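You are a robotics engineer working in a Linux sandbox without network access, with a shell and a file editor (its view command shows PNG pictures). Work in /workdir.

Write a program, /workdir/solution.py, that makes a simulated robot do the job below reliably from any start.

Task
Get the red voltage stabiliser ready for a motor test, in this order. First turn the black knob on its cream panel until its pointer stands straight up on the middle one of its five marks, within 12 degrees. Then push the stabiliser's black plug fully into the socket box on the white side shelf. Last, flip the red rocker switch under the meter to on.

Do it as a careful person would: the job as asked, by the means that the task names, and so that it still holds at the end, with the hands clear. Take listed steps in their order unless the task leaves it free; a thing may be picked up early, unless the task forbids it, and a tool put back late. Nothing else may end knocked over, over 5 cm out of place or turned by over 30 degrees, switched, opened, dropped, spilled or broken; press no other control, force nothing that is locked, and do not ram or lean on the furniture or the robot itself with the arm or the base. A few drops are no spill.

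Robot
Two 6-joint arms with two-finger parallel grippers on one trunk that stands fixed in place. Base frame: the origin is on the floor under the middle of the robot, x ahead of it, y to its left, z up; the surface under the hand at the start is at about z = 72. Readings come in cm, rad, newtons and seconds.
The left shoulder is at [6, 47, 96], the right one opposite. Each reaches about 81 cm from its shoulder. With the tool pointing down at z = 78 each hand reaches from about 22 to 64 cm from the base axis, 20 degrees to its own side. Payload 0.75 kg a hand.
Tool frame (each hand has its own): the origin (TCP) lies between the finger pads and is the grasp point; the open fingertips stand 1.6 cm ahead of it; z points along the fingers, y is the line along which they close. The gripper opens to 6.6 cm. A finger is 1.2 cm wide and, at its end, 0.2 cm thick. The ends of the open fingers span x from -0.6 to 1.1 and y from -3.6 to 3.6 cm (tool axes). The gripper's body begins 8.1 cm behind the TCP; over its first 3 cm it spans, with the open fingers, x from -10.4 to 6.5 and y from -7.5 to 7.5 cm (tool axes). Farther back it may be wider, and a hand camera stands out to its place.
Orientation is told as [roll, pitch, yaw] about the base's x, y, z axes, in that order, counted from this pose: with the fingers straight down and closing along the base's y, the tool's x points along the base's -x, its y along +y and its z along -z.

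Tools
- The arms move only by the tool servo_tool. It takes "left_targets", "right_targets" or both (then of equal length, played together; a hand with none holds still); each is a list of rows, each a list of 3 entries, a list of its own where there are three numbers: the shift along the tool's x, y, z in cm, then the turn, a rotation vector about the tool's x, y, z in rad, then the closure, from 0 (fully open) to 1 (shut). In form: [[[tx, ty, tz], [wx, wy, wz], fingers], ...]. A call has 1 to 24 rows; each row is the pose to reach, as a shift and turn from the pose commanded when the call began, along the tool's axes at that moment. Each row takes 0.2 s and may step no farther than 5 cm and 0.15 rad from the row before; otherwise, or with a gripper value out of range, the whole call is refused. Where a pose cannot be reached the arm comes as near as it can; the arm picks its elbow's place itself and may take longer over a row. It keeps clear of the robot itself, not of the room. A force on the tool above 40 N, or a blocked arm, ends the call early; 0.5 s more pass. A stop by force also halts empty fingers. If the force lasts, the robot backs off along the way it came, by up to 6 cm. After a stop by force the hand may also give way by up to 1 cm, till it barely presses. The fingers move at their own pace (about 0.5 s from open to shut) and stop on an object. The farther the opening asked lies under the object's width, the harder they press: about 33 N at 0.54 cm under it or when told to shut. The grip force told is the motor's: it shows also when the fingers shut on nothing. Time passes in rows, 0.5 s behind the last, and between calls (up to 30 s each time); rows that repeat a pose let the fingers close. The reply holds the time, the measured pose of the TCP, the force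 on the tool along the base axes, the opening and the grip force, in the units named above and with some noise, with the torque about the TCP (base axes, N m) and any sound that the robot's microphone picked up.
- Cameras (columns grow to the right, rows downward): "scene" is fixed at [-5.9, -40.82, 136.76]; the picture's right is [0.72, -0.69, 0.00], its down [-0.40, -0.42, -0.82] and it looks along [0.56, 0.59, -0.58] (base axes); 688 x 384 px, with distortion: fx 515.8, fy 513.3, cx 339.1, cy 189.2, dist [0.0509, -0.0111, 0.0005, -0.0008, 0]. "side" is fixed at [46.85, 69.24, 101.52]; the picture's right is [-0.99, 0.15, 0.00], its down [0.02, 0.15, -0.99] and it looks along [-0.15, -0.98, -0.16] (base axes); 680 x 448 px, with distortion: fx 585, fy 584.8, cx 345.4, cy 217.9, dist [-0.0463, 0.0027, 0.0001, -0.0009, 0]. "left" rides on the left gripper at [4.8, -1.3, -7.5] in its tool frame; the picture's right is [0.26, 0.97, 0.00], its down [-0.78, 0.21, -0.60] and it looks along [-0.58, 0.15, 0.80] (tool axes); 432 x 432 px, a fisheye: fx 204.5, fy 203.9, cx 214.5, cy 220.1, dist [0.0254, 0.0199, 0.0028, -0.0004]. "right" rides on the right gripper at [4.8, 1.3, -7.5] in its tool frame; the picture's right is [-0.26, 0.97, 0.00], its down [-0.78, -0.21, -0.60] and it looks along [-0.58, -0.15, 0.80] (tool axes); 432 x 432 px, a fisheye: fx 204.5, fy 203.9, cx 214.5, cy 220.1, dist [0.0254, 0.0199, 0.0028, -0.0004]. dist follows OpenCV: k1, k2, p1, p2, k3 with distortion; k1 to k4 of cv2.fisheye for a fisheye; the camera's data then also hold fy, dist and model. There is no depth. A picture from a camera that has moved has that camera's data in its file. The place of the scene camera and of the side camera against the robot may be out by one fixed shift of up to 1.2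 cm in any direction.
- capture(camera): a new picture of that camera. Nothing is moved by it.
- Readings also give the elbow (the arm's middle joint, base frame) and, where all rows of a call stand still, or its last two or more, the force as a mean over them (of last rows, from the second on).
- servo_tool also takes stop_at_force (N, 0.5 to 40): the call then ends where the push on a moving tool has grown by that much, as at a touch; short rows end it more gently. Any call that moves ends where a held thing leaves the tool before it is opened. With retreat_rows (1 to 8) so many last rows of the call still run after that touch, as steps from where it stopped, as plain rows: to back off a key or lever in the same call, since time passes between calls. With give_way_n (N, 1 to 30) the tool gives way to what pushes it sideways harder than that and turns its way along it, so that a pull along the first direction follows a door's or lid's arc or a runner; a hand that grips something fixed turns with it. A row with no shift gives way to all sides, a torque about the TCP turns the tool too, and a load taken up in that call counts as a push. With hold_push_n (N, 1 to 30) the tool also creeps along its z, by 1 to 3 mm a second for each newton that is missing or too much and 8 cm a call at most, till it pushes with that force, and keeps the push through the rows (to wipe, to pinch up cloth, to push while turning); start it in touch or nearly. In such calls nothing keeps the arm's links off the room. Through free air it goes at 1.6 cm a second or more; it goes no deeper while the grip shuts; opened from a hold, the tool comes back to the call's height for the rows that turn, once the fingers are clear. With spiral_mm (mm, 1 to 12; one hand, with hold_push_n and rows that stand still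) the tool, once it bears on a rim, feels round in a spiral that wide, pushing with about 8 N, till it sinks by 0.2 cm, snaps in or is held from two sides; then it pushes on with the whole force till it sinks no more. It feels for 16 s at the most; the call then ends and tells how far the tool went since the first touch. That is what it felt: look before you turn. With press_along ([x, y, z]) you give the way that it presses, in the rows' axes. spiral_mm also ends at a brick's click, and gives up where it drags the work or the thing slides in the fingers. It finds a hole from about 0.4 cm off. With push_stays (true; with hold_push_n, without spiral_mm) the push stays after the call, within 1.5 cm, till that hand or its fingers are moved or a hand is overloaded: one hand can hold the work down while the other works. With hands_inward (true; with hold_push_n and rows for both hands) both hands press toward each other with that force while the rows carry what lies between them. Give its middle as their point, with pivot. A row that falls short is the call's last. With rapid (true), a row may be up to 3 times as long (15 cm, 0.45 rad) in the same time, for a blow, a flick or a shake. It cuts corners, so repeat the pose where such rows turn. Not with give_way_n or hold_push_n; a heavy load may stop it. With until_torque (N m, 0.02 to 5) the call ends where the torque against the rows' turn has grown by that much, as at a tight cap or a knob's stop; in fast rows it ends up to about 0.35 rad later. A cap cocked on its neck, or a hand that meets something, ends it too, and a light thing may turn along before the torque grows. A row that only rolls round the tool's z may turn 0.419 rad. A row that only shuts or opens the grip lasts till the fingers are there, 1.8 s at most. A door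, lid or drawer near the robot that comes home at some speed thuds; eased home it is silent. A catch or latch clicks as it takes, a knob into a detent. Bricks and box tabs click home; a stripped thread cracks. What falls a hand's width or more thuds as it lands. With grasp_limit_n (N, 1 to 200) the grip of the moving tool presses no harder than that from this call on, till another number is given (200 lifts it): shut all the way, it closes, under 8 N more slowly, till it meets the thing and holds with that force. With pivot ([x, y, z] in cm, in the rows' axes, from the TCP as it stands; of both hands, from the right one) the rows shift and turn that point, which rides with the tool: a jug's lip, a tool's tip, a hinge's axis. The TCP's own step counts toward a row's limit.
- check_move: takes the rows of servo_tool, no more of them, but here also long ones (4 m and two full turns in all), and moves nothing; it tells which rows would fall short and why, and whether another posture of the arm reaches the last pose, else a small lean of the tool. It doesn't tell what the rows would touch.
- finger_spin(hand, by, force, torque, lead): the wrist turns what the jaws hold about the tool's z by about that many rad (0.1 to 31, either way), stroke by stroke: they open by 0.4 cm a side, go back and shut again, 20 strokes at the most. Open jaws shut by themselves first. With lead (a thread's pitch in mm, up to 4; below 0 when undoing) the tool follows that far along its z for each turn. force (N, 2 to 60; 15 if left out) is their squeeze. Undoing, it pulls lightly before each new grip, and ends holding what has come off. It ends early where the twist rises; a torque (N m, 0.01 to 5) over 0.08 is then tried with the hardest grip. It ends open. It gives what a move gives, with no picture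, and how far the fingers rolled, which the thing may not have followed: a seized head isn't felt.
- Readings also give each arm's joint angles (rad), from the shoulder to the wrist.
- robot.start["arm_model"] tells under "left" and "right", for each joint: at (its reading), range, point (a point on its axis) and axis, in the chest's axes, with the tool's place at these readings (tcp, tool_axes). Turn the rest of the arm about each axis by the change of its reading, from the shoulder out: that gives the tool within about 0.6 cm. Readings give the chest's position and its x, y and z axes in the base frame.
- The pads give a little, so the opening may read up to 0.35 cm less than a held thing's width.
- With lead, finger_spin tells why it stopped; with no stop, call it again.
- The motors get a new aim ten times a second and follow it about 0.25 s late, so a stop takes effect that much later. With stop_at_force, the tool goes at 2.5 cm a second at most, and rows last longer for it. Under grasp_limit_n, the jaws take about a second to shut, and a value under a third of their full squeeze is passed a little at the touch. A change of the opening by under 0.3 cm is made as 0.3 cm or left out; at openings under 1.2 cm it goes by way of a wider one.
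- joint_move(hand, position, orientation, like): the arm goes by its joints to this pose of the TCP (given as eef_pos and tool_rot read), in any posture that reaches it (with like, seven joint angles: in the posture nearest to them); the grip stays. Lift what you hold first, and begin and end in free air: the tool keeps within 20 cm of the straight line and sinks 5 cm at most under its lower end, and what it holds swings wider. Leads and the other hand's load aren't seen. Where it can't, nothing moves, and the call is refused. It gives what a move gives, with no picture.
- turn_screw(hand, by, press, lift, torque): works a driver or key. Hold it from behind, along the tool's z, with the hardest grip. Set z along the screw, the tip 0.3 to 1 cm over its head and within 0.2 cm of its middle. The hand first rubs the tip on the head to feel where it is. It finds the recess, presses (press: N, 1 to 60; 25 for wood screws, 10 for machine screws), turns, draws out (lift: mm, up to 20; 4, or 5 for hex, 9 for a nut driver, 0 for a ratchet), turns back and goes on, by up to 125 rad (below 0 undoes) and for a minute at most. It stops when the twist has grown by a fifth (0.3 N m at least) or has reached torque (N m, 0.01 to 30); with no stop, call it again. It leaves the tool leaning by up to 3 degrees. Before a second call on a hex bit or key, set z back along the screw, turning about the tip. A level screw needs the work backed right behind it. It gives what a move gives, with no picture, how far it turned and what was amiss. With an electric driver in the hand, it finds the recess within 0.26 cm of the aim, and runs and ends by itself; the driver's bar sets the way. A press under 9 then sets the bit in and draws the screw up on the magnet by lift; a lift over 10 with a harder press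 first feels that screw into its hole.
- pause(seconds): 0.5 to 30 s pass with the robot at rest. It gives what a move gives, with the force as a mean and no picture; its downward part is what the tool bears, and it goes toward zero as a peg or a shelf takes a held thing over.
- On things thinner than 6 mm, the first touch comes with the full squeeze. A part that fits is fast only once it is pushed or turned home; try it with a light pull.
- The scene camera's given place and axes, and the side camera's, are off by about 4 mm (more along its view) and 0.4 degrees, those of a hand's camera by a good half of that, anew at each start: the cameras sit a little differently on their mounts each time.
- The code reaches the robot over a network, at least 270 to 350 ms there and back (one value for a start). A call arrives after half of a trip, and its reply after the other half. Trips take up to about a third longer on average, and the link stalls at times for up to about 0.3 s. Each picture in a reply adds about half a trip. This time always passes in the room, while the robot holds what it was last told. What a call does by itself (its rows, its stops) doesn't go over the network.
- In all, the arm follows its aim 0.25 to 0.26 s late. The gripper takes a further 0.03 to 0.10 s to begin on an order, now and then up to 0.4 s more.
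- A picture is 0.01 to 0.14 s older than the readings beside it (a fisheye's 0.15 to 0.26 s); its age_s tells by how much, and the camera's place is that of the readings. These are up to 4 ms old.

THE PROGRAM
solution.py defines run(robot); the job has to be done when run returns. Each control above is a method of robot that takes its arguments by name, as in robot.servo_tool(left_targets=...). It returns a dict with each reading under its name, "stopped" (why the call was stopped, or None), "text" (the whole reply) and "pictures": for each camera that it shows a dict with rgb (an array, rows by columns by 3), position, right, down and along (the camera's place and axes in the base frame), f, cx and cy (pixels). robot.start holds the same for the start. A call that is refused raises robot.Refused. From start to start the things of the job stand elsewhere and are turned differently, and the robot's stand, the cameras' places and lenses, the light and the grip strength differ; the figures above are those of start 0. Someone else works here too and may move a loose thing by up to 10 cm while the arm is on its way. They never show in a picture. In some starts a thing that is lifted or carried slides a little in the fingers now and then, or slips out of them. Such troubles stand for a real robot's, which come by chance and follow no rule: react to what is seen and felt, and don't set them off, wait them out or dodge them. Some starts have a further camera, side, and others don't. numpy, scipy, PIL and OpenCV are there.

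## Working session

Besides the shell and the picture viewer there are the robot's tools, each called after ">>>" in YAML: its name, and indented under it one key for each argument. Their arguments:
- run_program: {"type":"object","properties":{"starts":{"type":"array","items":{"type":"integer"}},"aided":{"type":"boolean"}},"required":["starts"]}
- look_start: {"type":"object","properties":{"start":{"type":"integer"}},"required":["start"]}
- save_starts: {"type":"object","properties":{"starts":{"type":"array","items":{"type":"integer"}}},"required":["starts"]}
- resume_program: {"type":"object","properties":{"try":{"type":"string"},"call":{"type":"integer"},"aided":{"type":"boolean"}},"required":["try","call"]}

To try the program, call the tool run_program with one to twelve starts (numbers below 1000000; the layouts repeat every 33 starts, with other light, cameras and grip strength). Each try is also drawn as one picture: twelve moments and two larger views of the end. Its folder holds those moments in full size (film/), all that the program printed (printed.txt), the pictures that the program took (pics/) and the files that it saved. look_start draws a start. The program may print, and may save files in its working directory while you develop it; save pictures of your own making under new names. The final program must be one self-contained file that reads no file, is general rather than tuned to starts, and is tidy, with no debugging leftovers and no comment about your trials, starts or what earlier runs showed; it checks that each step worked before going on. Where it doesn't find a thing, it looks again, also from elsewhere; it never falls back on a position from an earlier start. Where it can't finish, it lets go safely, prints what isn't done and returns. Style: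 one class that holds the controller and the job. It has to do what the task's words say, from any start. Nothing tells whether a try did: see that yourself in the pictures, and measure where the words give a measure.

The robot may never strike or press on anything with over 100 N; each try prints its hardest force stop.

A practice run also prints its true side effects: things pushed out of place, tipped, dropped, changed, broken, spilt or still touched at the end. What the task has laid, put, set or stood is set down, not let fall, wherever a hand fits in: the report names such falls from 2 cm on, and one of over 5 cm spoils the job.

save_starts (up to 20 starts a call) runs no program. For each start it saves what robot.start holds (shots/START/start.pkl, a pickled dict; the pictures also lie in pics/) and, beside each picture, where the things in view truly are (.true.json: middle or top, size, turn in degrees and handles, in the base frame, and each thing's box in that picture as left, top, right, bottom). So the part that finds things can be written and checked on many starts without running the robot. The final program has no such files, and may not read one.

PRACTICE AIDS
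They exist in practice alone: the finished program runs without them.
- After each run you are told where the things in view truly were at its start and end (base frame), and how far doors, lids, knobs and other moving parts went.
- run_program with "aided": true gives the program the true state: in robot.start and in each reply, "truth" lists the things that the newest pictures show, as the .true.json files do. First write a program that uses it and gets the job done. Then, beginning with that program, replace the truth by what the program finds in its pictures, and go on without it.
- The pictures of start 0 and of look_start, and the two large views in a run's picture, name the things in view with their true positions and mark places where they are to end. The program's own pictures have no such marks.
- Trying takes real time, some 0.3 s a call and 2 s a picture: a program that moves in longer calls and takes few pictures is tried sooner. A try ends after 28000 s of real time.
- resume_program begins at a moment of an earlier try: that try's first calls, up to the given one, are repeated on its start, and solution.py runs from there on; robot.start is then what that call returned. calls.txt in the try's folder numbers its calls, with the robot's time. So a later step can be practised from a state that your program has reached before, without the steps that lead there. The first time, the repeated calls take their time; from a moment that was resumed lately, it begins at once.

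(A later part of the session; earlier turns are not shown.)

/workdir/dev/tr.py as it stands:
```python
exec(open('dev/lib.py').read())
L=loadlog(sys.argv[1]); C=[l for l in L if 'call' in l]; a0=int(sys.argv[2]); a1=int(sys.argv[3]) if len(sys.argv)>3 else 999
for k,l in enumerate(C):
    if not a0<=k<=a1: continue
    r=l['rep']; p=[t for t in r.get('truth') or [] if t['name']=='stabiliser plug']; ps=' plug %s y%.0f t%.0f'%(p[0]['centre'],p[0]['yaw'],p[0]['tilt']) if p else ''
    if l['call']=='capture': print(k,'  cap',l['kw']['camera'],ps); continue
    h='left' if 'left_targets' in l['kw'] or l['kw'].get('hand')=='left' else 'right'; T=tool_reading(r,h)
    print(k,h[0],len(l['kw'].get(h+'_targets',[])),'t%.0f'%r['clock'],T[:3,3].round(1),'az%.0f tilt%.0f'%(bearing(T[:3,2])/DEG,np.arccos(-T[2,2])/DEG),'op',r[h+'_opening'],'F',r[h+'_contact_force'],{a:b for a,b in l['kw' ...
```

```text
SUM {'turn_knob': 2, 'find_plug': 1, 'confirm_plug': 1, 'restand_plug': 0, 'take_plug': 1, 'push_plug': 1, 'press_rocker': 1}

start 13: the program ran to its end; ended at 251 s after 114 calls; force stops 0; side effects: none; picture: runs/021_start13/film.png
truly, at the start (base frame, cm): boost knob middle [47.6, -16.1, 79.6], turned to 0.0 degrees (shut 0.0, open 160.0); stabiliser plug middle [32.7, -1.8, 74.0], turned 135.0 degrees; socket middle [60.8, 9.9, 72.5], turned 45.0 degrees; stabiliser switch middle [55.4, -7.6, 75.6], turned to -12.0 degrees (shut -12.0, open 12.0); purple slot pick middle [48.0, -26.6, 73.0], turned 140.0 degrees; voltage stabiliser middle [62.2, -22.8, 80.6], turned 50.0 degrees; bearing cup middle [45.5, -34.5, 72.8], turned 45.0 degrees; wooden tool handle middle [51.8, -32.6, 73.3], turned 146.0 degrees; insulation film square middle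 [28.8, -35.9, 72.0], its own corners [[30.2, -36.8, 72.0], [29.8, -34.5, 72.0], [27.4, -34.9, 72.0], [27.8, -37.2, 72.0]], 100% lying open; insulation film square middle [30.9, -39.1, 72.0], its own corners [[31.0, -40.8, 72.0], [32.6, -39.0, 72.0], [30.7, -37.5, 72.0], [29.2, -39.2, 72.0]], 100% lying open; insulation film square middle [26.2, -38.4, 72.0], its own corners [[27.3, -39.7, 72.0], [27.6, -37.4, 72.0], [25.2, -37.1, 72.0], [24.9, -39.4, 72.0]], 100% lying open; stabiliser cord middle [53.2, 6.7, 73.4]; steel pin middle [48.6, -40.5, 72.1], turned 45.0 degrees; insulation film square middle [28.3, -41.7, 72.0], its own corners [[28.0, -43.3, 72.0], [30.0, -42.1, 72.0], [28.7, -40.0, 72.0], [26.7, -41.2, 72.0]], 100% lying open; insulation film square middle [23.7, -40.9, 72.0], its own corners [[24.3, -42.5, 72.0], [25.2, -40.4, 72.0], [23.1, -39.4, 72.0], [22.1, -41.5, 72.0]], 100% lying open; insulation film square middle [25.8, -44.2, 72.0], its own corners [[25.0, -45.7, 72.0], [27.2, -45.1, 72.0], [26.6, -42.7, 72.0], [24.4, -43.3, 72.0]], 100% lying open
truly, at the end (base frame, cm): boost knob middle [47.6, -16.1, 79.6], turned to 80.0 degrees (shut 0.0, open 160.0); stabiliser plug middle [60.1, 10.5, 73.9], turned -134.0 degrees; socket middle [60.8, 9.9, 72.5], turned 45.0 degrees; stabiliser switch middle [55.4, -7.6, 75.8], turned to 12.0 degrees (shut -12.0, open 12.0); insulation film square middle [26.2, -38.4, 72.0], its own corners [[27.3, -39.7, 72.0], [27.6, -37.4, 72.0], [25.2, -37.1, 72.0], [24.9, -39.4, 72.0]], 100% lying open; insulation film square middle [28.8, -35.9, 72.0], its own corners [[30.2, -36.8, 72.0], [29.8, -34.5, 72.0], [27.4, -34.9, 72.0], [27.8, -37.2, 72.0]], 100% lying open; insulation film square middle [30.9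, -39.1, 72.0], its own corners [[31.0, -40.8, 72.0], [32.6, -39.0, 72.0], [30.7, -37.5, 72.0], [29.2, -39.2, 72.0]], 100% lying open; insulation film square middle [28.3, -41.7, 72.0], its own corners [[28.0, -43.3, 72.0], [30.0, -42.1, 72.0], [28.7, -40.0, 72.0], [26.7, -41.2, 72.0]], 100% lying open; insulation film square middle [23.7, -40.9, 72.0], its own corners [[24.3, -42.5, 72.0], [25.2, -40.4, 72.0], [23.1, -39.4, 72.0], [22.1, -41.5, 72.0]], 100% lying open; insulation film square middle [25.8, -44.2, 72.0], its own corners [[25.0, -45.7, 72.0], [27.2, -45.1, 72.0], [26.6, -42.7, 72.0], [24.4, -43.3, 72.0]], 100% lying open; ball bearing middle [21.2, -45.7, 72.5], turned 45.0 degrees; ball bearing middle [19.1, -49.5, 72.5], turned 45.0 degrees; bearing cup middle [45.5, -34.5, 72.8], turned 45.0 degrees; fibre slot wedge middle [16.6, -53.5, 72.1], turned 43.0 degrees; fibre slot wedge middle [17.7, -55.2, 72.1], turned 35.0 degrees; small motor rotor middle [48.4, -47.9, 74.0], turned 107.0 degrees
truly, parts that move: boost knob turns from 0 (shut) to 160 (open) degrees: 0 at the start, 0 to 80.6 on the way, 80 at the end; stabiliser switch turns from -12 (shut) to 12 (open) degrees: -12 at the start, -12 to 12 on the way, 12 at the end; lighter button slides from 0 (shut) to 4 (open) mm: -0 at the start, -0 to -0 on the way, -0 at the end; voltmeter needle turns from 0 (shut) to 90 (open) degrees: -0 at the start, -0 to 64.6 on the way, 64.6 at the end; small counter wheel turns from 0 (shut) to 360 (open) degrees: 0 at the start, 0 to 0 on the way, 0 at the end
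SUM {'turn_knob': 2, 'find_plug': 1, 'confirm_plug': 1, 'restand_plug': 0, 'take_plug': 1, 'push_plug': 1, 'press_rocker': 1}

start 15: the program ran to its end; ended at 183 s after 79 calls; force stops 0; side effects: none; picture: runs/021_start15/film.png
truly, at the start (base frame, cm): boost knob middle [44.1, -12.6, 79.6], turned to 0.0 degrees (shut 0.0, open 160.0); stabiliser plug middle [38.9, -3.1, 73.9], turned 15.0 degrees; socket middle [57.3, 13.4, 72.5], turned 45.0 degrees; stabiliser switch middle [51.9, -4.0, 75.6], turned to -12.0 degrees (shut -12.0, open 12.0); voltage stabiliser middle [58.6, -19.3, 80.6], turned 50.0 degrees; purple slot pick middle [44.4, -23.1, 73.0], turned 140.0 degrees; bearing cup middle [41.9, -30.9, 72.8], turned 45.0 degrees; wooden tool handle middle [48.3, -29.1, 73.3], turned 146.0 degrees; insulation film square middle [25.2, -32.3, 72.0], its own corners [[26.6, -33.2, 72.0], [26.2, -31.0, 72.0], [23.9, -31.4, 72.0], [24.3, -33.7, 72.0]], 100% lying open; insulation film square middle [27.4, -35.6, 72.0], its own corners [[27.5, -37.2, 72.0], [29.0, -35.5, 72.0], [27.2, -33.9, 72.0], [25.7, -35.7, 72.0]], 100% lying open; insulation film square middle [22.7, -34.9, 72.0], its own corners [[23.7, -36.2, 72.0], [24.0, -33.9, 72.0], [21.6, -33.6, 72.0], [21.4, -35.9, 72.0]], 100% lying open; stabiliser cord middle [54.6, -3.4, 74.5]; insulation film square middle [24.8, -38.1, 72.0], its own corners [[24.5, -39.7, 72.0], [26.4, -38.5, 72.0], [25.2, -36.5, 72.0], [23.2, -37.7, 72.0]], 100% lying open; capacitor with a cream lead middle [55.7, -34.0, 73.5], turned 146.0 degrees; insulation film square middle [20.1, -37.4, 72.0], its own corners [[20.8, -38.9, 72.0], [21.7, -36.8, 72.0], [19.5, -35.9, 72.0], [18.6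, -38.0, 72.0]], 100% lying open; gas lighter middle [53.7, -39.1, 72.6], turned 7.0 degrees
truly, at the end (base frame, cm): boost knob middle [44.1, -12.6, 79.6], turned to 80.0 degrees (shut 0.0, open 160.0); stabiliser plug middle [58.0, 12.8, 73.9], turned 45.0 degrees; socket middle [57.3, 13.4, 72.5], turned 45.0 degrees; stabiliser switch middle [51.9, -4.1, 75.8], turned to 12.0 degrees (shut -12.0, open 12.0); insulation film square middle [24.8, -38.1, 72.0], its own corners [[24.5, -39.7, 72.0], [26.4, -38.5, 72.0], [25.2, -36.5, 72.0], [23.2, -37.7, 72.0]], 100% lying open; insulation film square middle [27.4, -35.6, 72.0], its own corners [[27.5, -37.2, 72.0], [29.0, -35.5, 72.0], [27.2, -33.9, 72.0], [25.7, -35.7, 72.0]], 100% lying open; insulation film square middle [22.3, -40.7, 72.0], its own corners [[21.5, -42.1, 72.0], [23.7, -41.5, 72.0], [23.1, -39.2, 72.0], [20.8, -39.8, 72.0]], 100% lying open; insulation film square middle [22.7, -34.9, 72.0], its own corners [[23.7, -36.2, 72.0], [24.0, -33.9, 72.0], [21.6, -33.6, 72.0], [21.4, -35.9, 72.0]], 100% lying open; insulation film square middle [25.2, -32.3, 72.0], its own corners [[26.6, -33.2, 72.0], [26.2, -31.0, 72.0], [23.9, -31.4, 72.0], [24.3, -33.7, 72.0]], 100% lying open; insulation film square middle [20.1, -37.4, 72.0], its own corners [[20.8, -38.9, 72.0], [21.7, -36.8, 72.0], [19.5, -35.9, 72.0], [18.6, -38.0, 72.0]], 100% lying open; ball bearing middle [17.7, -42.1, 72.5], turned 45.0 degrees; ball bearing middle [15.5, -46.0, 72.5], turned 45.0 degrees; bearing cup middle [41.9, -30.9, 72.8], turned 45.0 degrees; small motor rotor middle [44.9, -44.3, 74.0], turned 107.0 degrees; wooden tool handle middle [48.3, -29.1, 73.3], turned 146.0 degrees; purple slot pick middle [44.4, -23.1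, 73.0], turned 140.0 degrees
truly, parts that move: boost knob turns from 0 (shut) to 160 (open) degrees: 0 at the start, 0 to 80.1 on the way, 80 at the end; stabiliser switch turns from -12 (shut) to 12 (open) degrees: -12 at the start, -12 to 12 on the way, 12 at the end; voltmeter needle turns from 0 (shut) to 90 (open) degrees: -0 at the start, -0 to 64.6 on the way, 64.6 at the end; lighter button slides from 0 (shut) to 4 (open) mm: -0 at the start, -0 to -0 on the way, -0 at the end
SUM {'turn_knob': 2, 'find_plug': 1, 'confirm_plug': 1, 'restand_plug': 0, 'take_plug': 1, 'push_plug': 1, 'press_rocker': 1}

start 17: the program ran to its end; ended at 607 s after 211 calls; force stops 3, the hardest at 51 N; side effects: none; picture: runs/021_start17/film.png
truly, at the start (base frame, cm): boost knob middle [40.1, 12.3, 79.6], turned to 0.0 degrees (shut 0.0, open 160.0); stabiliser plug middle [28.6, 25.6, 74.0], turned 75.0 degrees; socket middle [31.0, 40.0, 72.5], turned 90.0 degrees; stabiliser switch middle [39.5, 23.9, 75.6], turned to -12.0 degrees (shut -12.0, open 12.0); insulation film square middle [40.7, -15.0, 72.0], its own corners [[42.3, -14.7, 72.0], [40.4, -13.4, 72.0], [39.1, -15.3, 72.0], [41.0, -16.6, 72.0]], 100% lying open; purple slot pick middle [47.7, 5.1, 73.0], turned -175.0 degrees; bearing cup middle [51.5, -2.2, 72.8], turned 90.0 degrees; insulation film square middle [40.7, -18.6, 72.0], its own corners [[42.4, -18.8, 72.0], [40.9, -17.0, 72.0], [39.0, -18.4, 72.0], [40.5, -20.2, 72.0]], 100% lying open; insulation film square middle [44.5, -15.8, 72.0], its own corners [[45.8, -16.9, 72.0], [45.6, -14.6, 72.0], [43.2, -14.7, 72.0], [43.4, -17.0, 72.0]], 100% lying open; wooden tool handle middle [54.7, 3.6, 73.3],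 turned -169.0 degrees; insulation film square middle [44.5, -19.4, 72.0], its own corners [[45.4, -20.8, 72.0], [45.9, -18.5, 72.0], [43.6, -18.0, 72.0], [43.1, -20.2, 72.0]], 100% lying open; voltage stabiliser middle [55.1, 17.8, 80.6], turned 95.0 degrees; insulation film square middle [40.7, -22.2, 72.0], its own corners [[42.2, -22.8, 72.0], [41.4, -20.7, 72.0], [39.2, -21.6, 72.0], [40.0, -23.7, 72.0]], 100% lying open; insulation film square middle [44.5, -23.0, 72.0], its own corners [[45.0, -24.6, 72.0], [46.1, -22.6, 72.0], [44.0, -21.4, 72.0], [42.9, -23.4, 72.0]], 100% lying open; steel pin middle [58.0, -4.3, 72.1], turned 90.0 degrees; stabiliser cord middle [42.9, 32.4, 71.8]
truly, at the end (base frame, cm): boost knob middle [40.7, 12.4, 79.6], turned to 80.0 degrees (shut 0.0, open 160.0); stabiliser plug middle [28.7, 25.8, 74.0], turned 91.0 degrees; socket middle [31.0, 40.0, 72.5], turned 90.0 degrees; stabiliser switch middle [40.5, 24.0, 75.6], turned to -12.0 degrees (shut -12.0, open 12.0); shallow liner tin middle [43.5, -44.0, 73.1], turned 90.0 degrees; ball bearing middle [43.5, -31.5, 72.5], turned 90.0 degrees; ball bearing middle [42.3, -27.3, 72.5], turned 90.0 degrees; insulation film square middle [40.7, -22.2, 72.0], its own corners [[42.2, -22.8, 72.0], [41.4, -20.7, 72.0], [39.2, -21.6, 72.0], [40.0, -23.7, 72.0]], 100% lying open; stabiliser cord middle [42.1, 35.0, 71.5]; insulation film square middle [44.5, -23.0, 72.0], its own corners [[45.0, -24.6, 72.0], [46.1, -22.6, 72.0], [44.0, -21.4, 72.0], [42.9, -23.4, 72.0]], 100% lying open; insulation film square middle [40.7, -18.6, 72.0], its own corners [[42.4, -18.8, 72.0], [40.9, -17.0, 72.0], [39.0, -18.4, 72.0], [40.5, -20.2, 72.0]], 100% lying open; wiping rag middle [43.4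, -57.7, 72.3], its own corners [[49.5, -64.1, 72.3], [48.4, -51.2, 72.3], [37.6, -51.5, 72.4], [38.7, -64.4, 72.3]], 100% lying open; insulation film square middle [44.5, -19.4, 72.0], its own corners [[45.4, -20.8, 72.0], [45.9, -18.5, 72.0], [43.6, -18.0, 72.0], [43.1, -20.2, 72.0]], 100% lying open; insulation film square middle [40.7, -15.0, 72.0], its own corners [[42.3, -14.7, 72.0], [40.4, -13.4, 72.0], [39.1, -15.3, 72.0], [41.0, -16.6, 72.0]], 100% lying open; fan rotor middle [52.6, -50.5, 74.3], turned -180.0 degrees; insulation film square middle [44.5, -15.8, 72.0], its own corners [[45.8, -16.9, 72.0], [45.6, -14.6, 72.0], [43.2, -14.7, 72.0], [43.4, -17.0, 72.0]], 100% lying open
truly, parts that move: boost knob turns from 0 (shut) to 160 (open) degrees: 0 at the start, 0 to 80.7 on the way, 80 at the end; stabiliser switch turns from -12 (shut) to 12 (open) degrees: -12 at the start, -12 to -12 on the way, -12 at the end; lighter button slides from 0 (shut) to 4 (open) mm: -0 at the start, -0 to -0 on the way, -0 at the end; voltmeter needle turns from 0 (shut) to 90 (open) degrees: -0 at the start, -0 to -0 on the way, -0 at the end; small counter wheel turns from 0 (shut) to 360 (open) degrees: 0 at the start, 0 to 0 on the way, 0 at the end
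Trouble: there is no way to the plug
Trouble: there is no way to the plug
Trouble: there is no way to the plug
Trouble: there is no way to the plug
Trouble: there is no way to the plug
Trouble: there is no way to the plug
Trouble: there is no way to the plug
Trouble: there is no way to the plug
Trouble: the left arm met something on its way
Trouble: the left arm met something on its way
Trouble: the plug has slipped out of the fingers
Trouble: the left arm met something on its way
Not done: the plug isn't in
Not done: the switch isn't on
SUM {'turn_knob': 2, 'find_plug': 14, 'confirm_plug': 14, 'restand_plug': 6, 'take_plug': 12, 'push_plug': 0, 'press_rocker': 0}

start 23: the program ran to its end; ended at 194 s after 84 calls; force stops 1, the hardest at 40 N; side effects: none; picture: runs/021_start23/film.png
truly, at the start (base frame, cm): boost knob middle [40.5, -16.1, 79.6], turned to 0.0 degrees (shut 0.0, open 160.0); stabiliser plug middle [36.4, -4.5, 74.0], turned -75.0 degrees; socket middle [53.7, 9.9, 72.5], turned 45.0 degrees; stabiliser switch middle [48.4, -7.5, 75.6], turned to -12.0 degrees (shut -12.0, open 12.0); voltage stabiliser middle [55.1, -22.8, 80.6], turned 50.0 degrees; purple slot pick middle [40.9, -26.6, 73.0], turned 140.0 degrees; wooden tool handle middle [44.7, -32.6, 73.3], turned 146.0 degrees; bearing cup middle [38.4, -34.5, 72.8], turned 45.0 degrees; capacitor with a cream lead middle [52.2, -37.6, 73.5], turned 146.0 degrees; lighter button middle [46.4, -42.4, 72.6], slid to -0.0 (shut 0.0, open 0.4); stabiliser cord middle [48.7, -5.9, 74.0]; gas lighter middle [50.2, -42.7, 72.6], turned 7.0 degrees; sandpaper piece middle [51.3, -44.7, 72.0], its own corners [[49.6, -45.4, 72.0], [53.2, -45.2, 72.0], [53.1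, -44.0, 72.0], [49.5, -44.1, 72.0]], 100% lying open; green wire offcut middle [46.4, -46.2, 72.1], turned 45.0 degrees; small motor rotor middle [41.4, -47.9, 74.0], turned 107.0 degrees; small counter wheel middle [72.0, -39.5, 86.4], turned to 0.0 degrees (shut 0.0, open 360.0)
truly, at the end (base frame, cm): boost knob middle [40.5, -16.1, 79.6], turned to 80.0 degrees (shut 0.0, open 160.0); stabiliser plug middle [53.1, 10.6, 73.9], turned -135.0 degrees; socket middle [53.7, 9.9, 72.5], turned 45.0 degrees; stabiliser switch middle [48.4, -7.5, 75.8], turned to 12.0 degrees (shut -12.0, open 12.0); insulation film square middle [23.8, -39.1, 72.0], its own corners [[24.0, -40.8, 72.0], [25.5, -39.0, 72.0], [23.7, -37.4, 72.0], [22.2, -39.2, 72.0]], 100% lying open; insulation film square middle [21.7, -35.8, 72.0], its own corners [[23.1, -36.8, 72.0], [22.7, -34.5, 72.0], [20.3, -34.9, 72.0], [20.7, -37.2, 72.0]], 100% lying open; insulation film square middle [21.3, -41.6, 72.0], its own corners [[20.9, -43.3, 72.0], [22.9, -42.1, 72.0], [21.6, -40.0, 72.0], [19.7, -41.2, 72.0]], 100% lying open; insulation film square middle [19.2, -38.4, 72.0], its own corners [[20.2, -39.7, 72.0], [20.5, -37.4, 72.0], [18.1, -37.1, 72.0], [17.8, -39.4, 72.0]], 100% lying open; bearing cup middle [38.4, -34.5, 72.8], turned 45.0 degrees; insulation film square middle [18.7, -44.2, 72.0], its own corners [[17.9, -45.7, 72.0], [20.2, -45.1, 72.0], [19.5, -42.7, 72.0], [17.3, -43.3, 72.0]], 100% lying open; insulation film square middle [16.6, -40.9, 72.0], its own corners [[17.2, -42.5, 72.0], [18.2, -40.4, 72.0], [16.0, -39.4, 72.0], [15.1, -41.5, 72.0]], 100% lying open; ball bearing middle [14.1, -45.7, 72.5], turned 45.0 degrees; small motor rotor middle [41.4, -47.9, 74.0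], turned 107.0 degrees; wooden tool handle middle [44.7, -32.6, 73.3], turned 146.0 degrees; purple slot pick middle [40.9, -26.6, 73.0], turned 140.0 degrees; voltage stabiliser middle [55.1, -22.8, 80.6], turned 50.0 degrees
truly, parts that move: boost knob turns from 0 (shut) to 160 (open) degrees: 0 at the start, 0 to 80 on the way, 80 at the end; stabiliser switch turns from -12 (shut) to 12 (open) degrees: -12 at the start, -12 to 12 on the way, 12 at the end; lighter button slides from 0 (shut) to 4 (open) mm: -0 at the start, -0 to -0 on the way, -0 at the end; small counter wheel turns from 0 (shut) to 360 (open) degrees: 0 at the start, 0 to 0 on the way, 0 at the end; voltmeter needle turns from 0 (shut) to 90 (open) degrees: -0 at the start, -0 to 64.6 on the way, 64.6 at the end
SUM {'turn_knob': 2, 'find_plug': 1, 'confirm_plug': 1, 'restand_plug': 0, 'take_plug': 1, 'push_plug': 1, 'press_rocker': 1}

start 29: the program ran to its end; ended at 273 s after 113 calls; force stops 1, the hardest at 54 N; side effects: none; picture: runs/021_start29/film.png
truly, at the start (base frame, cm): boost knob middle [40.5, -16.1, 79.6], turned to 0.0 degrees (shut 0.0, open 160.0); stabiliser plug middle [33.6, -11.6, 74.0], turned -103.0 degrees; socket middle [53.7, 9.9, 72.5], turned 45.0 degrees; stabiliser switch middle [48.4, -7.6, 75.6], turned to -12.0 degrees (shut -12.0, open 12.0); stabiliser cord middle [36.7, 3.8, 72.3]; voltmeter needle middle [47.6, -8.1, 82.3], turned to -0.0 degrees (shut 0.0, open 90.0); voltage stabiliser middle [55.1, -22.8, 80.6], turned 50.0 degrees; purple slot pick middle [40.9, -26.6, 73.0], turned 140.0 degrees; wooden tool handle middle [44.7, -32.6, 73.3], turned 146.0 degrees; bearing cup middle [38.4, -34.5,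 72.8], turned 45.0 degrees; insulation film square middle [21.7, -35.9, 72.0], its own corners [[23.1, -36.8, 72.0], [22.7, -34.5, 72.0], [20.3, -34.9, 72.0], [20.7, -37.2, 72.0]], 100% lying open; insulation film square middle [23.8, -39.1, 72.0], its own corners [[24.0, -40.8, 72.0], [25.5, -39.0, 72.0], [23.7, -37.5, 72.0], [22.2, -39.2, 72.0]], 100% lying open; capacitor with a cream lead middle [52.2, -37.6, 73.5], turned 146.0 degrees; gas lighter middle [50.2, -42.7, 72.6], turned 7.0 degrees; insulation film square middle [19.2, -38.4, 72.0], its own corners [[20.2, -39.7, 72.0], [20.5, -37.4, 72.0], [18.1, -37.1, 72.0], [17.8, -39.4, 72.0]], 100% lying open; insulation film square middle [21.3, -41.7, 72.0], its own corners [[20.9, -43.3, 72.0], [22.9, -42.1, 72.0], [21.6, -40.0, 72.0], [19.7, -41.2, 72.0]], 100% lying open
truly, at the end (base frame, cm): boost knob middle [40.5, -16.2, 79.6], turned to 80.0 degrees (shut 0.0, open 160.0); stabiliser plug middle [53.1, 10.6, 73.9], turned -135.0 degrees; socket middle [53.7, 9.9, 72.5], turned 45.0 degrees; stabiliser switch middle [48.4, -7.6, 75.8], turned to 12.0 degrees (shut -12.0, open 12.0); insulation film square middle [23.8, -39.1, 72.0], its own corners [[24.0, -40.8, 72.0], [25.5, -39.0, 72.0], [23.7, -37.5, 72.0], [22.2, -39.2, 72.0]], 100% lying open; insulation film square middle [21.7, -35.9, 72.0], its own corners [[23.1, -36.8, 72.0], [22.7, -34.5, 72.0], [20.3, -34.9, 72.0], [20.7, -37.2, 72.0]], 100% lying open; insulation film square middle [21.3, -41.7, 72.0], its own corners [[20.9, -43.3, 72.0], [22.9, -42.1, 72.0], [21.6, -40.0, 72.0], [19.7, -41.2, 72.0]], 100% lying open; insulation film square middle [19.2, -38.4, 72.0], its own corners [[20.2, -39.7, 72.0], [20.5, -37.4, 72.0],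 [18.1, -37.1, 72.0], [17.8, -39.4, 72.0]], 100% lying open; bearing cup middle [38.4, -34.5, 72.8], turned 45.0 degrees; insulation film square middle [18.7, -44.2, 72.0], its own corners [[17.9, -45.7, 72.0], [20.2, -45.1, 72.0], [19.5, -42.7, 72.0], [17.3, -43.3, 72.0]], 100% lying open; insulation film square middle [16.6, -40.9, 72.0], its own corners [[17.2, -42.5, 72.0], [18.2, -40.4, 72.0], [16.0, -39.4, 72.0], [15.0, -41.5, 72.0]], 100% lying open; ball bearing middle [14.1, -45.7, 72.5], turned 45.0 degrees; small motor rotor middle [41.4, -47.9, 74.0], turned 107.0 degrees; wooden tool handle middle [44.7, -32.6, 73.3], turned 146.0 degrees; purple slot pick middle [40.9, -26.6, 73.0], turned 140.0 degrees; lighter button middle [46.4, -42.5, 72.6], slid to -0.0 (shut 0.0, open 0.4)
truly, parts that move: boost knob turns from 0 (shut) to 160 (open) degrees: 0 at the start, 0 to 80.1 on the way, 80 at the end; stabiliser switch turns from -12 (shut) to 12 (open) degrees: -12 at the start, -12 to 12 on the way, 12 at the end; voltmeter needle turns from 0 (shut) to 90 (open) degrees: -0 at the start, -0 to 64.6 on the way, 64.6 at the end; lighter button slides from 0 (shut) to 4 (open) mm: -0 at the start, -0 to -0 on the way, -0 at the end
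SUM {'turn_knob': 2, 'find_plug': 2, 'confirm_plug': 2, 'restand_plug': 1, 'take_plug': 2, 'push_plug': 2, 'press_rocker': 1}
```

```bash
cd /workdir; grep -v "fit#" runs/021_start17/trace.txt | cut -c1-150 | head -90; python dev/tr.py 021_start29 | grep -B6 -A3 stopped | cut -c1-150;  python dev/tr.py 021_start23 | grep -B6 -A3 stopped | cut -c1-150
```

```text
> survey call 0
> set_knob call 2
> turn_knob left 0.72 call 7
> turn_knob left 0.7 call 16
> plug_in call 26
> find_plug left call 32
> confirm_plug left call 34
> restand_plug call 36
> take_plug left 6.6 call 37
> stand_plug left call 45
> plug_in call 52
> find_plug left call 54
> confirm_plug left call 56
> take_plug left call 58
Trouble: there is no way to the plug
> survey call 59
> plug_in call 59
> find_plug left call 61
> confirm_plug left call 63
> take_plug left call 65
Trouble: there is no way to the plug
> survey call 66
> plug_in call 66
> find_plug left call 68
> confirm_plug left call 70
> take_plug left call 72
Trouble: there is no way to the plug
> survey call 73
> plug_in call 73
> find_plug left call 75
> confirm_plug left call 77
> take_plug left call 79
Trouble: there is no way to the plug
> survey call 80
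> plug_in call 80
> find_plug left call 82
> confirm_plug left call 84
> take_plug left call 86
Trouble: there is no way to the plug
> survey call 87
> plug_in call 87
> find_plug left call 89
> confirm_plug left call 91
> take_plug left call 93
Trouble: there is no way to the plug
> survey call 94
> plug_in call 94
> find_plug left call 96
> confirm_plug left call 98
> restand_plug call 100
> take_plug left 6.6 call 101
> stand_plug left call 110
> plug_in call 117
> find_plug left call 119
> confirm_plug left call 121
> take_plug left call 123
Trouble: there is no way to the plug
> survey call 124
> plug_in call 124
> find_plug left call 126
> confirm_plug left call 128
> take_plug left call 130
Trouble: there is no way to the plug
   [call 136 servo_tool stopped: stopped in row 3 (left hand): the force on the tool passed its limit at 40 N (the readings are from after the stop); 
Trouble: the left arm met something on its way
> survey call 137
> plug_in call 137
> find_plug left call 139
> confirm_plug left call 141
> restand_plug call 143
> take_plug left 6.6 call 144
> stand_plug left call 155
> plug_in call 162
> find_plug left call 164
> confirm_plug left call 166
> restand_plug call 168
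   [call 170 servo_tool stopped: stopped in row 4 (left hand): the force on the tool passed its limit at 51 N (the readings are from after the stop); 
Trouble: the left arm met something on its way
> survey call 171
> plug_in call 171
> find_plug left call 173
> confirm_plug left call 175
> restand_plug call 177
> take_plug left 6.6 call 178
> stand_plug left call 196
   [call 197 servo_tool stopped: stopped in row 5 (left hand): the held thing left the tool; the commanded pose is now the measured one]
Trouble: the plug has slipped out of the fingers
> survey call 202
> plug_in call 202
> find_plug left call 204Traceback (most recent call last):
  File "/workdir/dev/tr.py", line 2, in <module>
    L=loadlog(sys.argv[1]); C=[l for l in L if 'call' in l]; a0=int(sys.argv[2]); a1=int(sys.argv[3]) if len(sys.argv)>3 else 999
                                                                    ~~~~~~~~^^^
IndexError: list index out of range
Traceback (most recent call last):
  File "/workdir/dev/tr.py", line 2, in <module>
    L=loadlog(sys.argv[1]); C=[l for l in L if 'call' in l]; a0=int(sys.argv[2]); a1=int(sys.argv[3]) if len(sys.argv)>3 else 999
                                                                    ~~~~~~~~^^^
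IndexError: list index out of range
```

View /workdir/runs/021_start17/film.png

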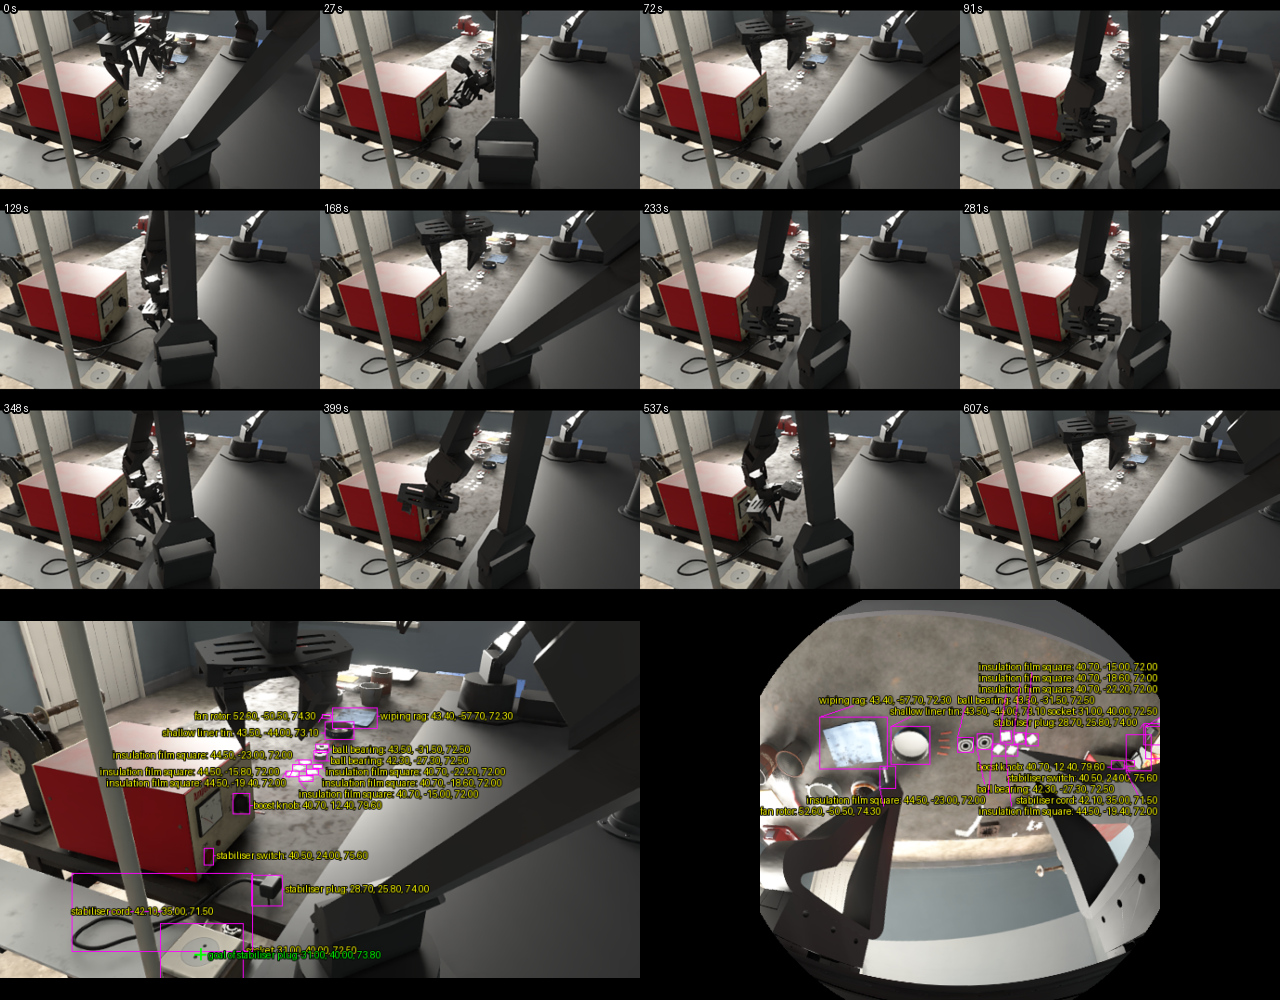

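```bash
cd /workdir; python dev/tr.py 021_start17 34 59 | cut -c1-110;  python dev/tr.py 021_start17 128 138 | cut -c1-110; python dev/tr.py 021_start17 165 171 | cut -c1-110; python dev/tr.py 021_start17 177 211 | cut -c1-110; echo; python dev/tr.py 021_start29 0| grep -B6 -A3 stopped | cut -c1-130;  python dev/tr.py 021_start23 0| grep -B6 -A3 stopped | cut -c1-130
```

```text
34   cap left  plug [28.6, 25.6, 74.0] y75 t1
35 l 10 t91 [26.4 29.5 80.4] az-75 tilt33 op 6.59 F [-10.5, 1.0, 3.6]   
36   cap left  plug [28.6, 25.6, 74.0] y75 t1
37 l 21 t99 [ 23.5  33.2 103.7] az-32 tilt14 op 6.59 F [2.9, 0.0, -9.5]   
38 l 24 t113 [28.3 26.3 83. ] az166 tilt8 op 6.59 F [-7.7, 6.3, 3.2]   
39 l 4 t114 [28.2 26.2 81. ] az164 tilt10 op 6.59 F [-8.2, 8.0, 3.9]   
40   cap left  plug [28.6, 25.6, 74.0] y75 t1
41 l 7 t118 [28.1 26.1 78.1] az151 tilt10 op 6.59 F [3.3, -2.2, 5.7]   
42   cap left  plug [28.6, 25.6, 74.0] y75 t1
43 l 6 t122 [27.7 26.2 76. ] az149 tilt11 op 6.59 F [2.7, -0.6, 5.4]   
44 l 4 t124 [27.7 26.2 75.9] az148 tilt11 op 3.3 F [-1.7, 3.0, 5.3]   
45 l 7 t126 [27.6 26.3 78.8] az148 tilt11 op 3.3 F [-2.5, 1.4, -10.3]   
46 l 8 t129 [21.3 20.2 78.6] az169 tilt12 op 3.3 F [-5.6, 10.6, 4.7]   
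47 l 6 t131 [21.3 20.1 76.2] az170 tilt11 op 3.3 F [3.4, -1.8, 5.3]   
48 l 3 t132 [21.4 20.3 76.2] az168 tilt11 op 3.3 F [-1.8, 5.3, -3.9]   
49 l 4 t134 [21.3 20.2 76.2] az169 tilt11 op 6.59 F [2.3, -2.1, -3.1]   
50 l 8 t137 [22.1 20.4 80. ] az166 tilt11 op 6.59 F [-2.3, 1.5, -10.1]   
51 l 24 t142 [ 23.6  33.  103.9] az-31 tilt14 op 6.59 F [7.0, -8.0, 4.9]   
52 l 2 t144 [ 23.6  33.  103.9] az-31 tilt14 op 6.59 F [6.8, -6.9, 3.6]   
53   cap scene  plug [27.6, 24.7, 74.0] y93 t0
54   cap side  plug [27.6, 24.7, 74.0] y93 t0
55 l 11 t151 [23.4 28.4 84.7] az-46 tilt29 op 6.59 F [2.0, -0.7, 8.8]   
56   cap left  plug [27.6, 24.7, 74.0] y93 t0
57 l 10 t159 [25.4 28.4 80.4] az-77 tilt34 op 6.59 F [-8.8, 0.3, 3.6]   
58   cap left  plug [27.6, 24.7, 74.0] y93 t0
59 l 21 t168 [ 23.6  33.  103.8] az-32 tilt14 op 6.59 F [0.4, -1.4, -8.7]   
128   cap left  plug [27.8, 24.2, 74.0] y95 t0
129 l 10 t393 [25.6 27.8 80.4] az-78 tilt34 op 6.59 F [-10.3, 2.7, 5.2]   
130   cap left  plug [27.8, 24.2, 74.0] y95 t0
131 l 21 t399 [35.2 30.  86.8] az-32 tilt38 op 6.59 F [1.5, 3.8, -1.1]   
132 l 19 t400 [35.4 29.9 87. ] az-31 tilt38 op 6.59 F [-1.3, 3.4, -0.1]   
133 l 19 t401 [35.5 29.8 87.1] az-32 tilt38 op 6.59 F [-2.4, 4.0, -1.3]   
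134 l 20 t402 [35.7 29.8 87.2] az-31 tilt39 op 6.59 F [-4.0, 6.3, 1.0]   
135 l 20 t404 [35.9 29.6 87.4] az-32 tilt39 op 6.59 F [-9.7, 2.7, 1.9]   
136 l 20 t406 [40.7 26.2 85.8] az-32 tilt47 op 6.59 F [-0.4, -0.6, -1.3]   stopped in row 3 (left hand): the f
137 l 14 t410 [ 23.2  33.3 104. ] az-29 tilt14 op 6.59 F [2.6, -0.8, -8.0]   
138   cap scene  plug [27.8, 24.2, 74.0] y95 t0
165 l 12 t485 [24.7 27.6 84. ] az-45 tilt29 op 6.59 F [1.1, -2.0, 8.0]   
166   cap left  plug [28.4, 24.8, 74.0] y96 t1
167 l 9 t492 [26.3 28.6 80.6] az-75 tilt33 op 6.59 F [-11.1, 2.2, 4.1]   
168   cap left  plug [28.4, 24.8, 74.0] y96 t1
169 l 20 t496 [36.  31.2 87.4] az-28 tilt39 op 6.59 F [1.2, 3.5, -0.3]   
170 l 19 t499 [41.4 27.5 85. ] az-33 tilt48 op 6.59 F [2.1, -2.5, -9.9]   stopped in row 4 (left hand): the fo
171 l 15 t503 [ 23.5  33.4 104.2] az-31 tilt15 op 6.59 F [1.3, 0.4, -8.8]   
177   cap left  plug [28.5, 24.8, 74.0] y97 t3
178 l 21 t524 [ 23.3  33.2 104.2] az-30 tilt15 op 6.59 F [2.3, 0.2, -9.7]   
179 l 24 t537 [28.4 25.4 81.5] az-166 tilt12 op 6.59 F [-9.5, 5.9, 3.6]   
180 l 2 t538 [28.5 25.3 81.4] az-166 tilt12 op 6.59 F [-8.1, 5.9, 3.0]   
181   cap left  plug [28.5, 24.8, 74.0] y97 t3
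182 l 7 t542 [28.2 25.  78.7] az-167 tilt13 op 6.59 F [2.6, -0.4, 5.6]   
183 l 3 t543 [28.3 25.  78.7] az-167 tilt13 op 6.59 F [0.4, 0.0, 2.3]   
184 l 3 t545 [28.3 25.  78.7] az-167 tilt13 op 6.59 F [0.5, 0.7, 2.8]   
185 l 3 t546 [28.3 25.1 78.7] az-168 tilt13 op 6.59 F [-1.6, 0.1, 2.9]   
186 l 3 t548 [28.3 25.1 78.6] az-168 tilt13 op 6.59 F [1.7, 0.4, 3.4]   
187 l 3 t549 [28.3 25.1 78.6] az-168 tilt13 op 6.59 F [-4.4, 3.0, 4.0]   
188   cap left  plug [28.5, 24.8, 74.0] y97 t3
189 l 7 t553 [27.8 24.9 76.6] az-177 tilt13 op 6.59 F [-7.6, 7.7, 5.0]   
190 l 3 t555 [27.8 24.8 76.5] az-178 tilt13 op 6.59 F [-6.9, 7.6, 3.8]   
191 l 3 t556 [27.8 24.8 76.5] az-178 tilt13 op 6.59 F [0.9, -0.8, 3.3]   
192 l 3 t558 [27.8 24.8 76.5] az-178 tilt13 op 6.59 F [1.6, -1.4, 4.2]   
193 l 3 t559 [27.8 24.8 76.5] az-178 tilt13 op 6.59 F [1.3, -0.6, 3.9]   
194 l 3 t561 [27.8 24.8 76.5] az-178 tilt13 op 6.59 F [1.0, -0.7, 3.0]   
195 l 4 t563 [27.8 24.8 76.5] az-178 tilt13 op 3.32 F [2.2, -0.8, 5.7]   
196 l 7 t565 [28.  24.7 80.1] az-177 tilt12 op 3.32 F [-2.7, 3.2, -11.3]   
197 l 7 t568 [21.6 23.9 79.7] az178 tilt9 op 0.0 F [1.9, -4.5, -0.1]   stopped in row 5 (left hand): the held 
198 l 3 t569 [21.6 23.9 79.7] az178 tilt9 op 0.0 F [-2.1, -0.6, -3.6]   
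199 l 4 t571 [21.6 23.9 79.7] az176 tilt9 op 6.59 F [3.7, -1.9, -1.9]   
200 l 8 t574 [22.1 24.1 83.7] az176 tilt9 op 6.59 F [-2.6, 2.3, -10.6]   
201 l 24 t580 [ 23.5  33.3 103.7] az-29 tilt14 op 6.59 F [0.8, -2.9, -7.5]   
202 l 1 t581 [ 23.5  33.3 103.7] az-30 tilt14 op 6.59 F [1.6, -3.4, -6.8]   
203   cap scene  plug [28.7, 25.8, 74.0] y91 t2
204   cap side  plug [28.7, 25.8, 74.0] y91 t2
205 l 11 t588 [24.5 29.1 84.4] az-44 tilt29 op 6.59 F [1.2, -1.8, 8.9]   
206   cap left  plug [28.7, 25.8, 74.0] y91 t2
207 l 10 t595 [26.3 29.5 80.4] az-73 tilt33 op 6.59 F [-7.4, -0.1, 4.1]   
208   cap left  plug [28.7, 25.8, 74.0] y91 t2
209 l 20 t600 [35.6 32.1 86.7] az-27 tilt37 op 6.59 F [1.4, 3.7, -1.4]   
210 l 19 t602 [42.3 29.1 84.5] az-30 tilt48 op 6.59 F [8.7, -3.8, -10.3]   stopped in row 4 (left hand): the f
211 l 16 t606 [ 23.1  33.4 104.2] az-29 tilt15 op 6.59 F [1.8, -0.6, -9.0]   

102 l 13 t248 [44.9 -3.2 80.2] az-37 tilt56 op 6.6 F [1.1, 0.2, 4.0]   
103   cap left  plug [53.1, 10.6, 73.9] y-135 t0
104 l 4 t252 [44.8 -3.2 80.2] az-38 tilt56 op 0.0 F [2.3, -3.1, 4.1]   
105 l 7 t254 [46.1 -4.5 77.1] az-38 tilt56 op 0.0 F [-9.7, 12.9, 8.4]   
106 l 4 t256 [46.7 -5.2 77.4] az-38 tilt56 op 0.0 F [-10.2, 12.8, 8.5]   
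107 l 3 t257 [46.8 -5.2 77.4] az-38 tilt56 op 0.0 F [-7.2, 7.9, 2.1]   
108 l 4 t259 [47.6 -6.1 77.9] az-38 tilt56 op 0.12 F [-13.2, 15.9, 12.0]  ['heard: click'] stopped in row 4 (left hand): the force
109 l 5 t260 [47.  -5.3 77.9] az-38 tilt57 op 0.0 F [10.1, -13.4, -14.6]   
110 l 8 t263 [44.7 -3.2 80.3] az-38 tilt58 op 0.0 F [11.0, -14.8, -11.4]   
111 l 4 t265 [44.7 -3.2 80.4] az-38 tilt58 op 6.6 F [7.6, -7.9, -9.8]   
57 l 4 t132 [53.   9.  77.8] az-43 tilt39 op 3.29 F [-12.9, 8.7, 5.2]   
58 l 4 t134 [52.9  8.9 76.9] az-44 tilt39 op 3.29 F [-9.9, 7.2, 9.0]   
59 l 3 t136 [52.9  9.  76.6] az-44 tilt38 op 3.29 F [-6.3, 5.7, 6.2]   
60 l 4 t137 [52.9  8.9 76.2] az-44 tilt38 op 3.29 F [-15.6, 10.3, 13.0]   
61 l 4 t139 [53.   8.9 76.2] az-45 tilt39 op 3.29 F [-4.7, 5.7, 17.1]   
62 l 4 t141 [53.   8.9 76.1] az-44 tilt39 op 3.28 F [-22.2, 17.7, 21.3]   
63 l 4 t142 [53.   8.9 76.1] az-44 tilt39 op 3.28 F [-1.2, 3.0, 3.3]  ['heard: snap'] stopped in row 4 (left hand): the force on t
64 l 3 t144 [53.   8.9 76.1] az-44 tilt39 op 3.28 F [4.4, -2.1, -0.9]   
65 l 4 t145 [53.   8.9 76.2] az-44 tilt39 op 6.58 F [6.4, -4.0, -2.8]   
66 l 8 t148 [51.5 10.7 79.9] az-44 tilt40 op 6.58 F [11.9, -9.4, -12.0]   
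```

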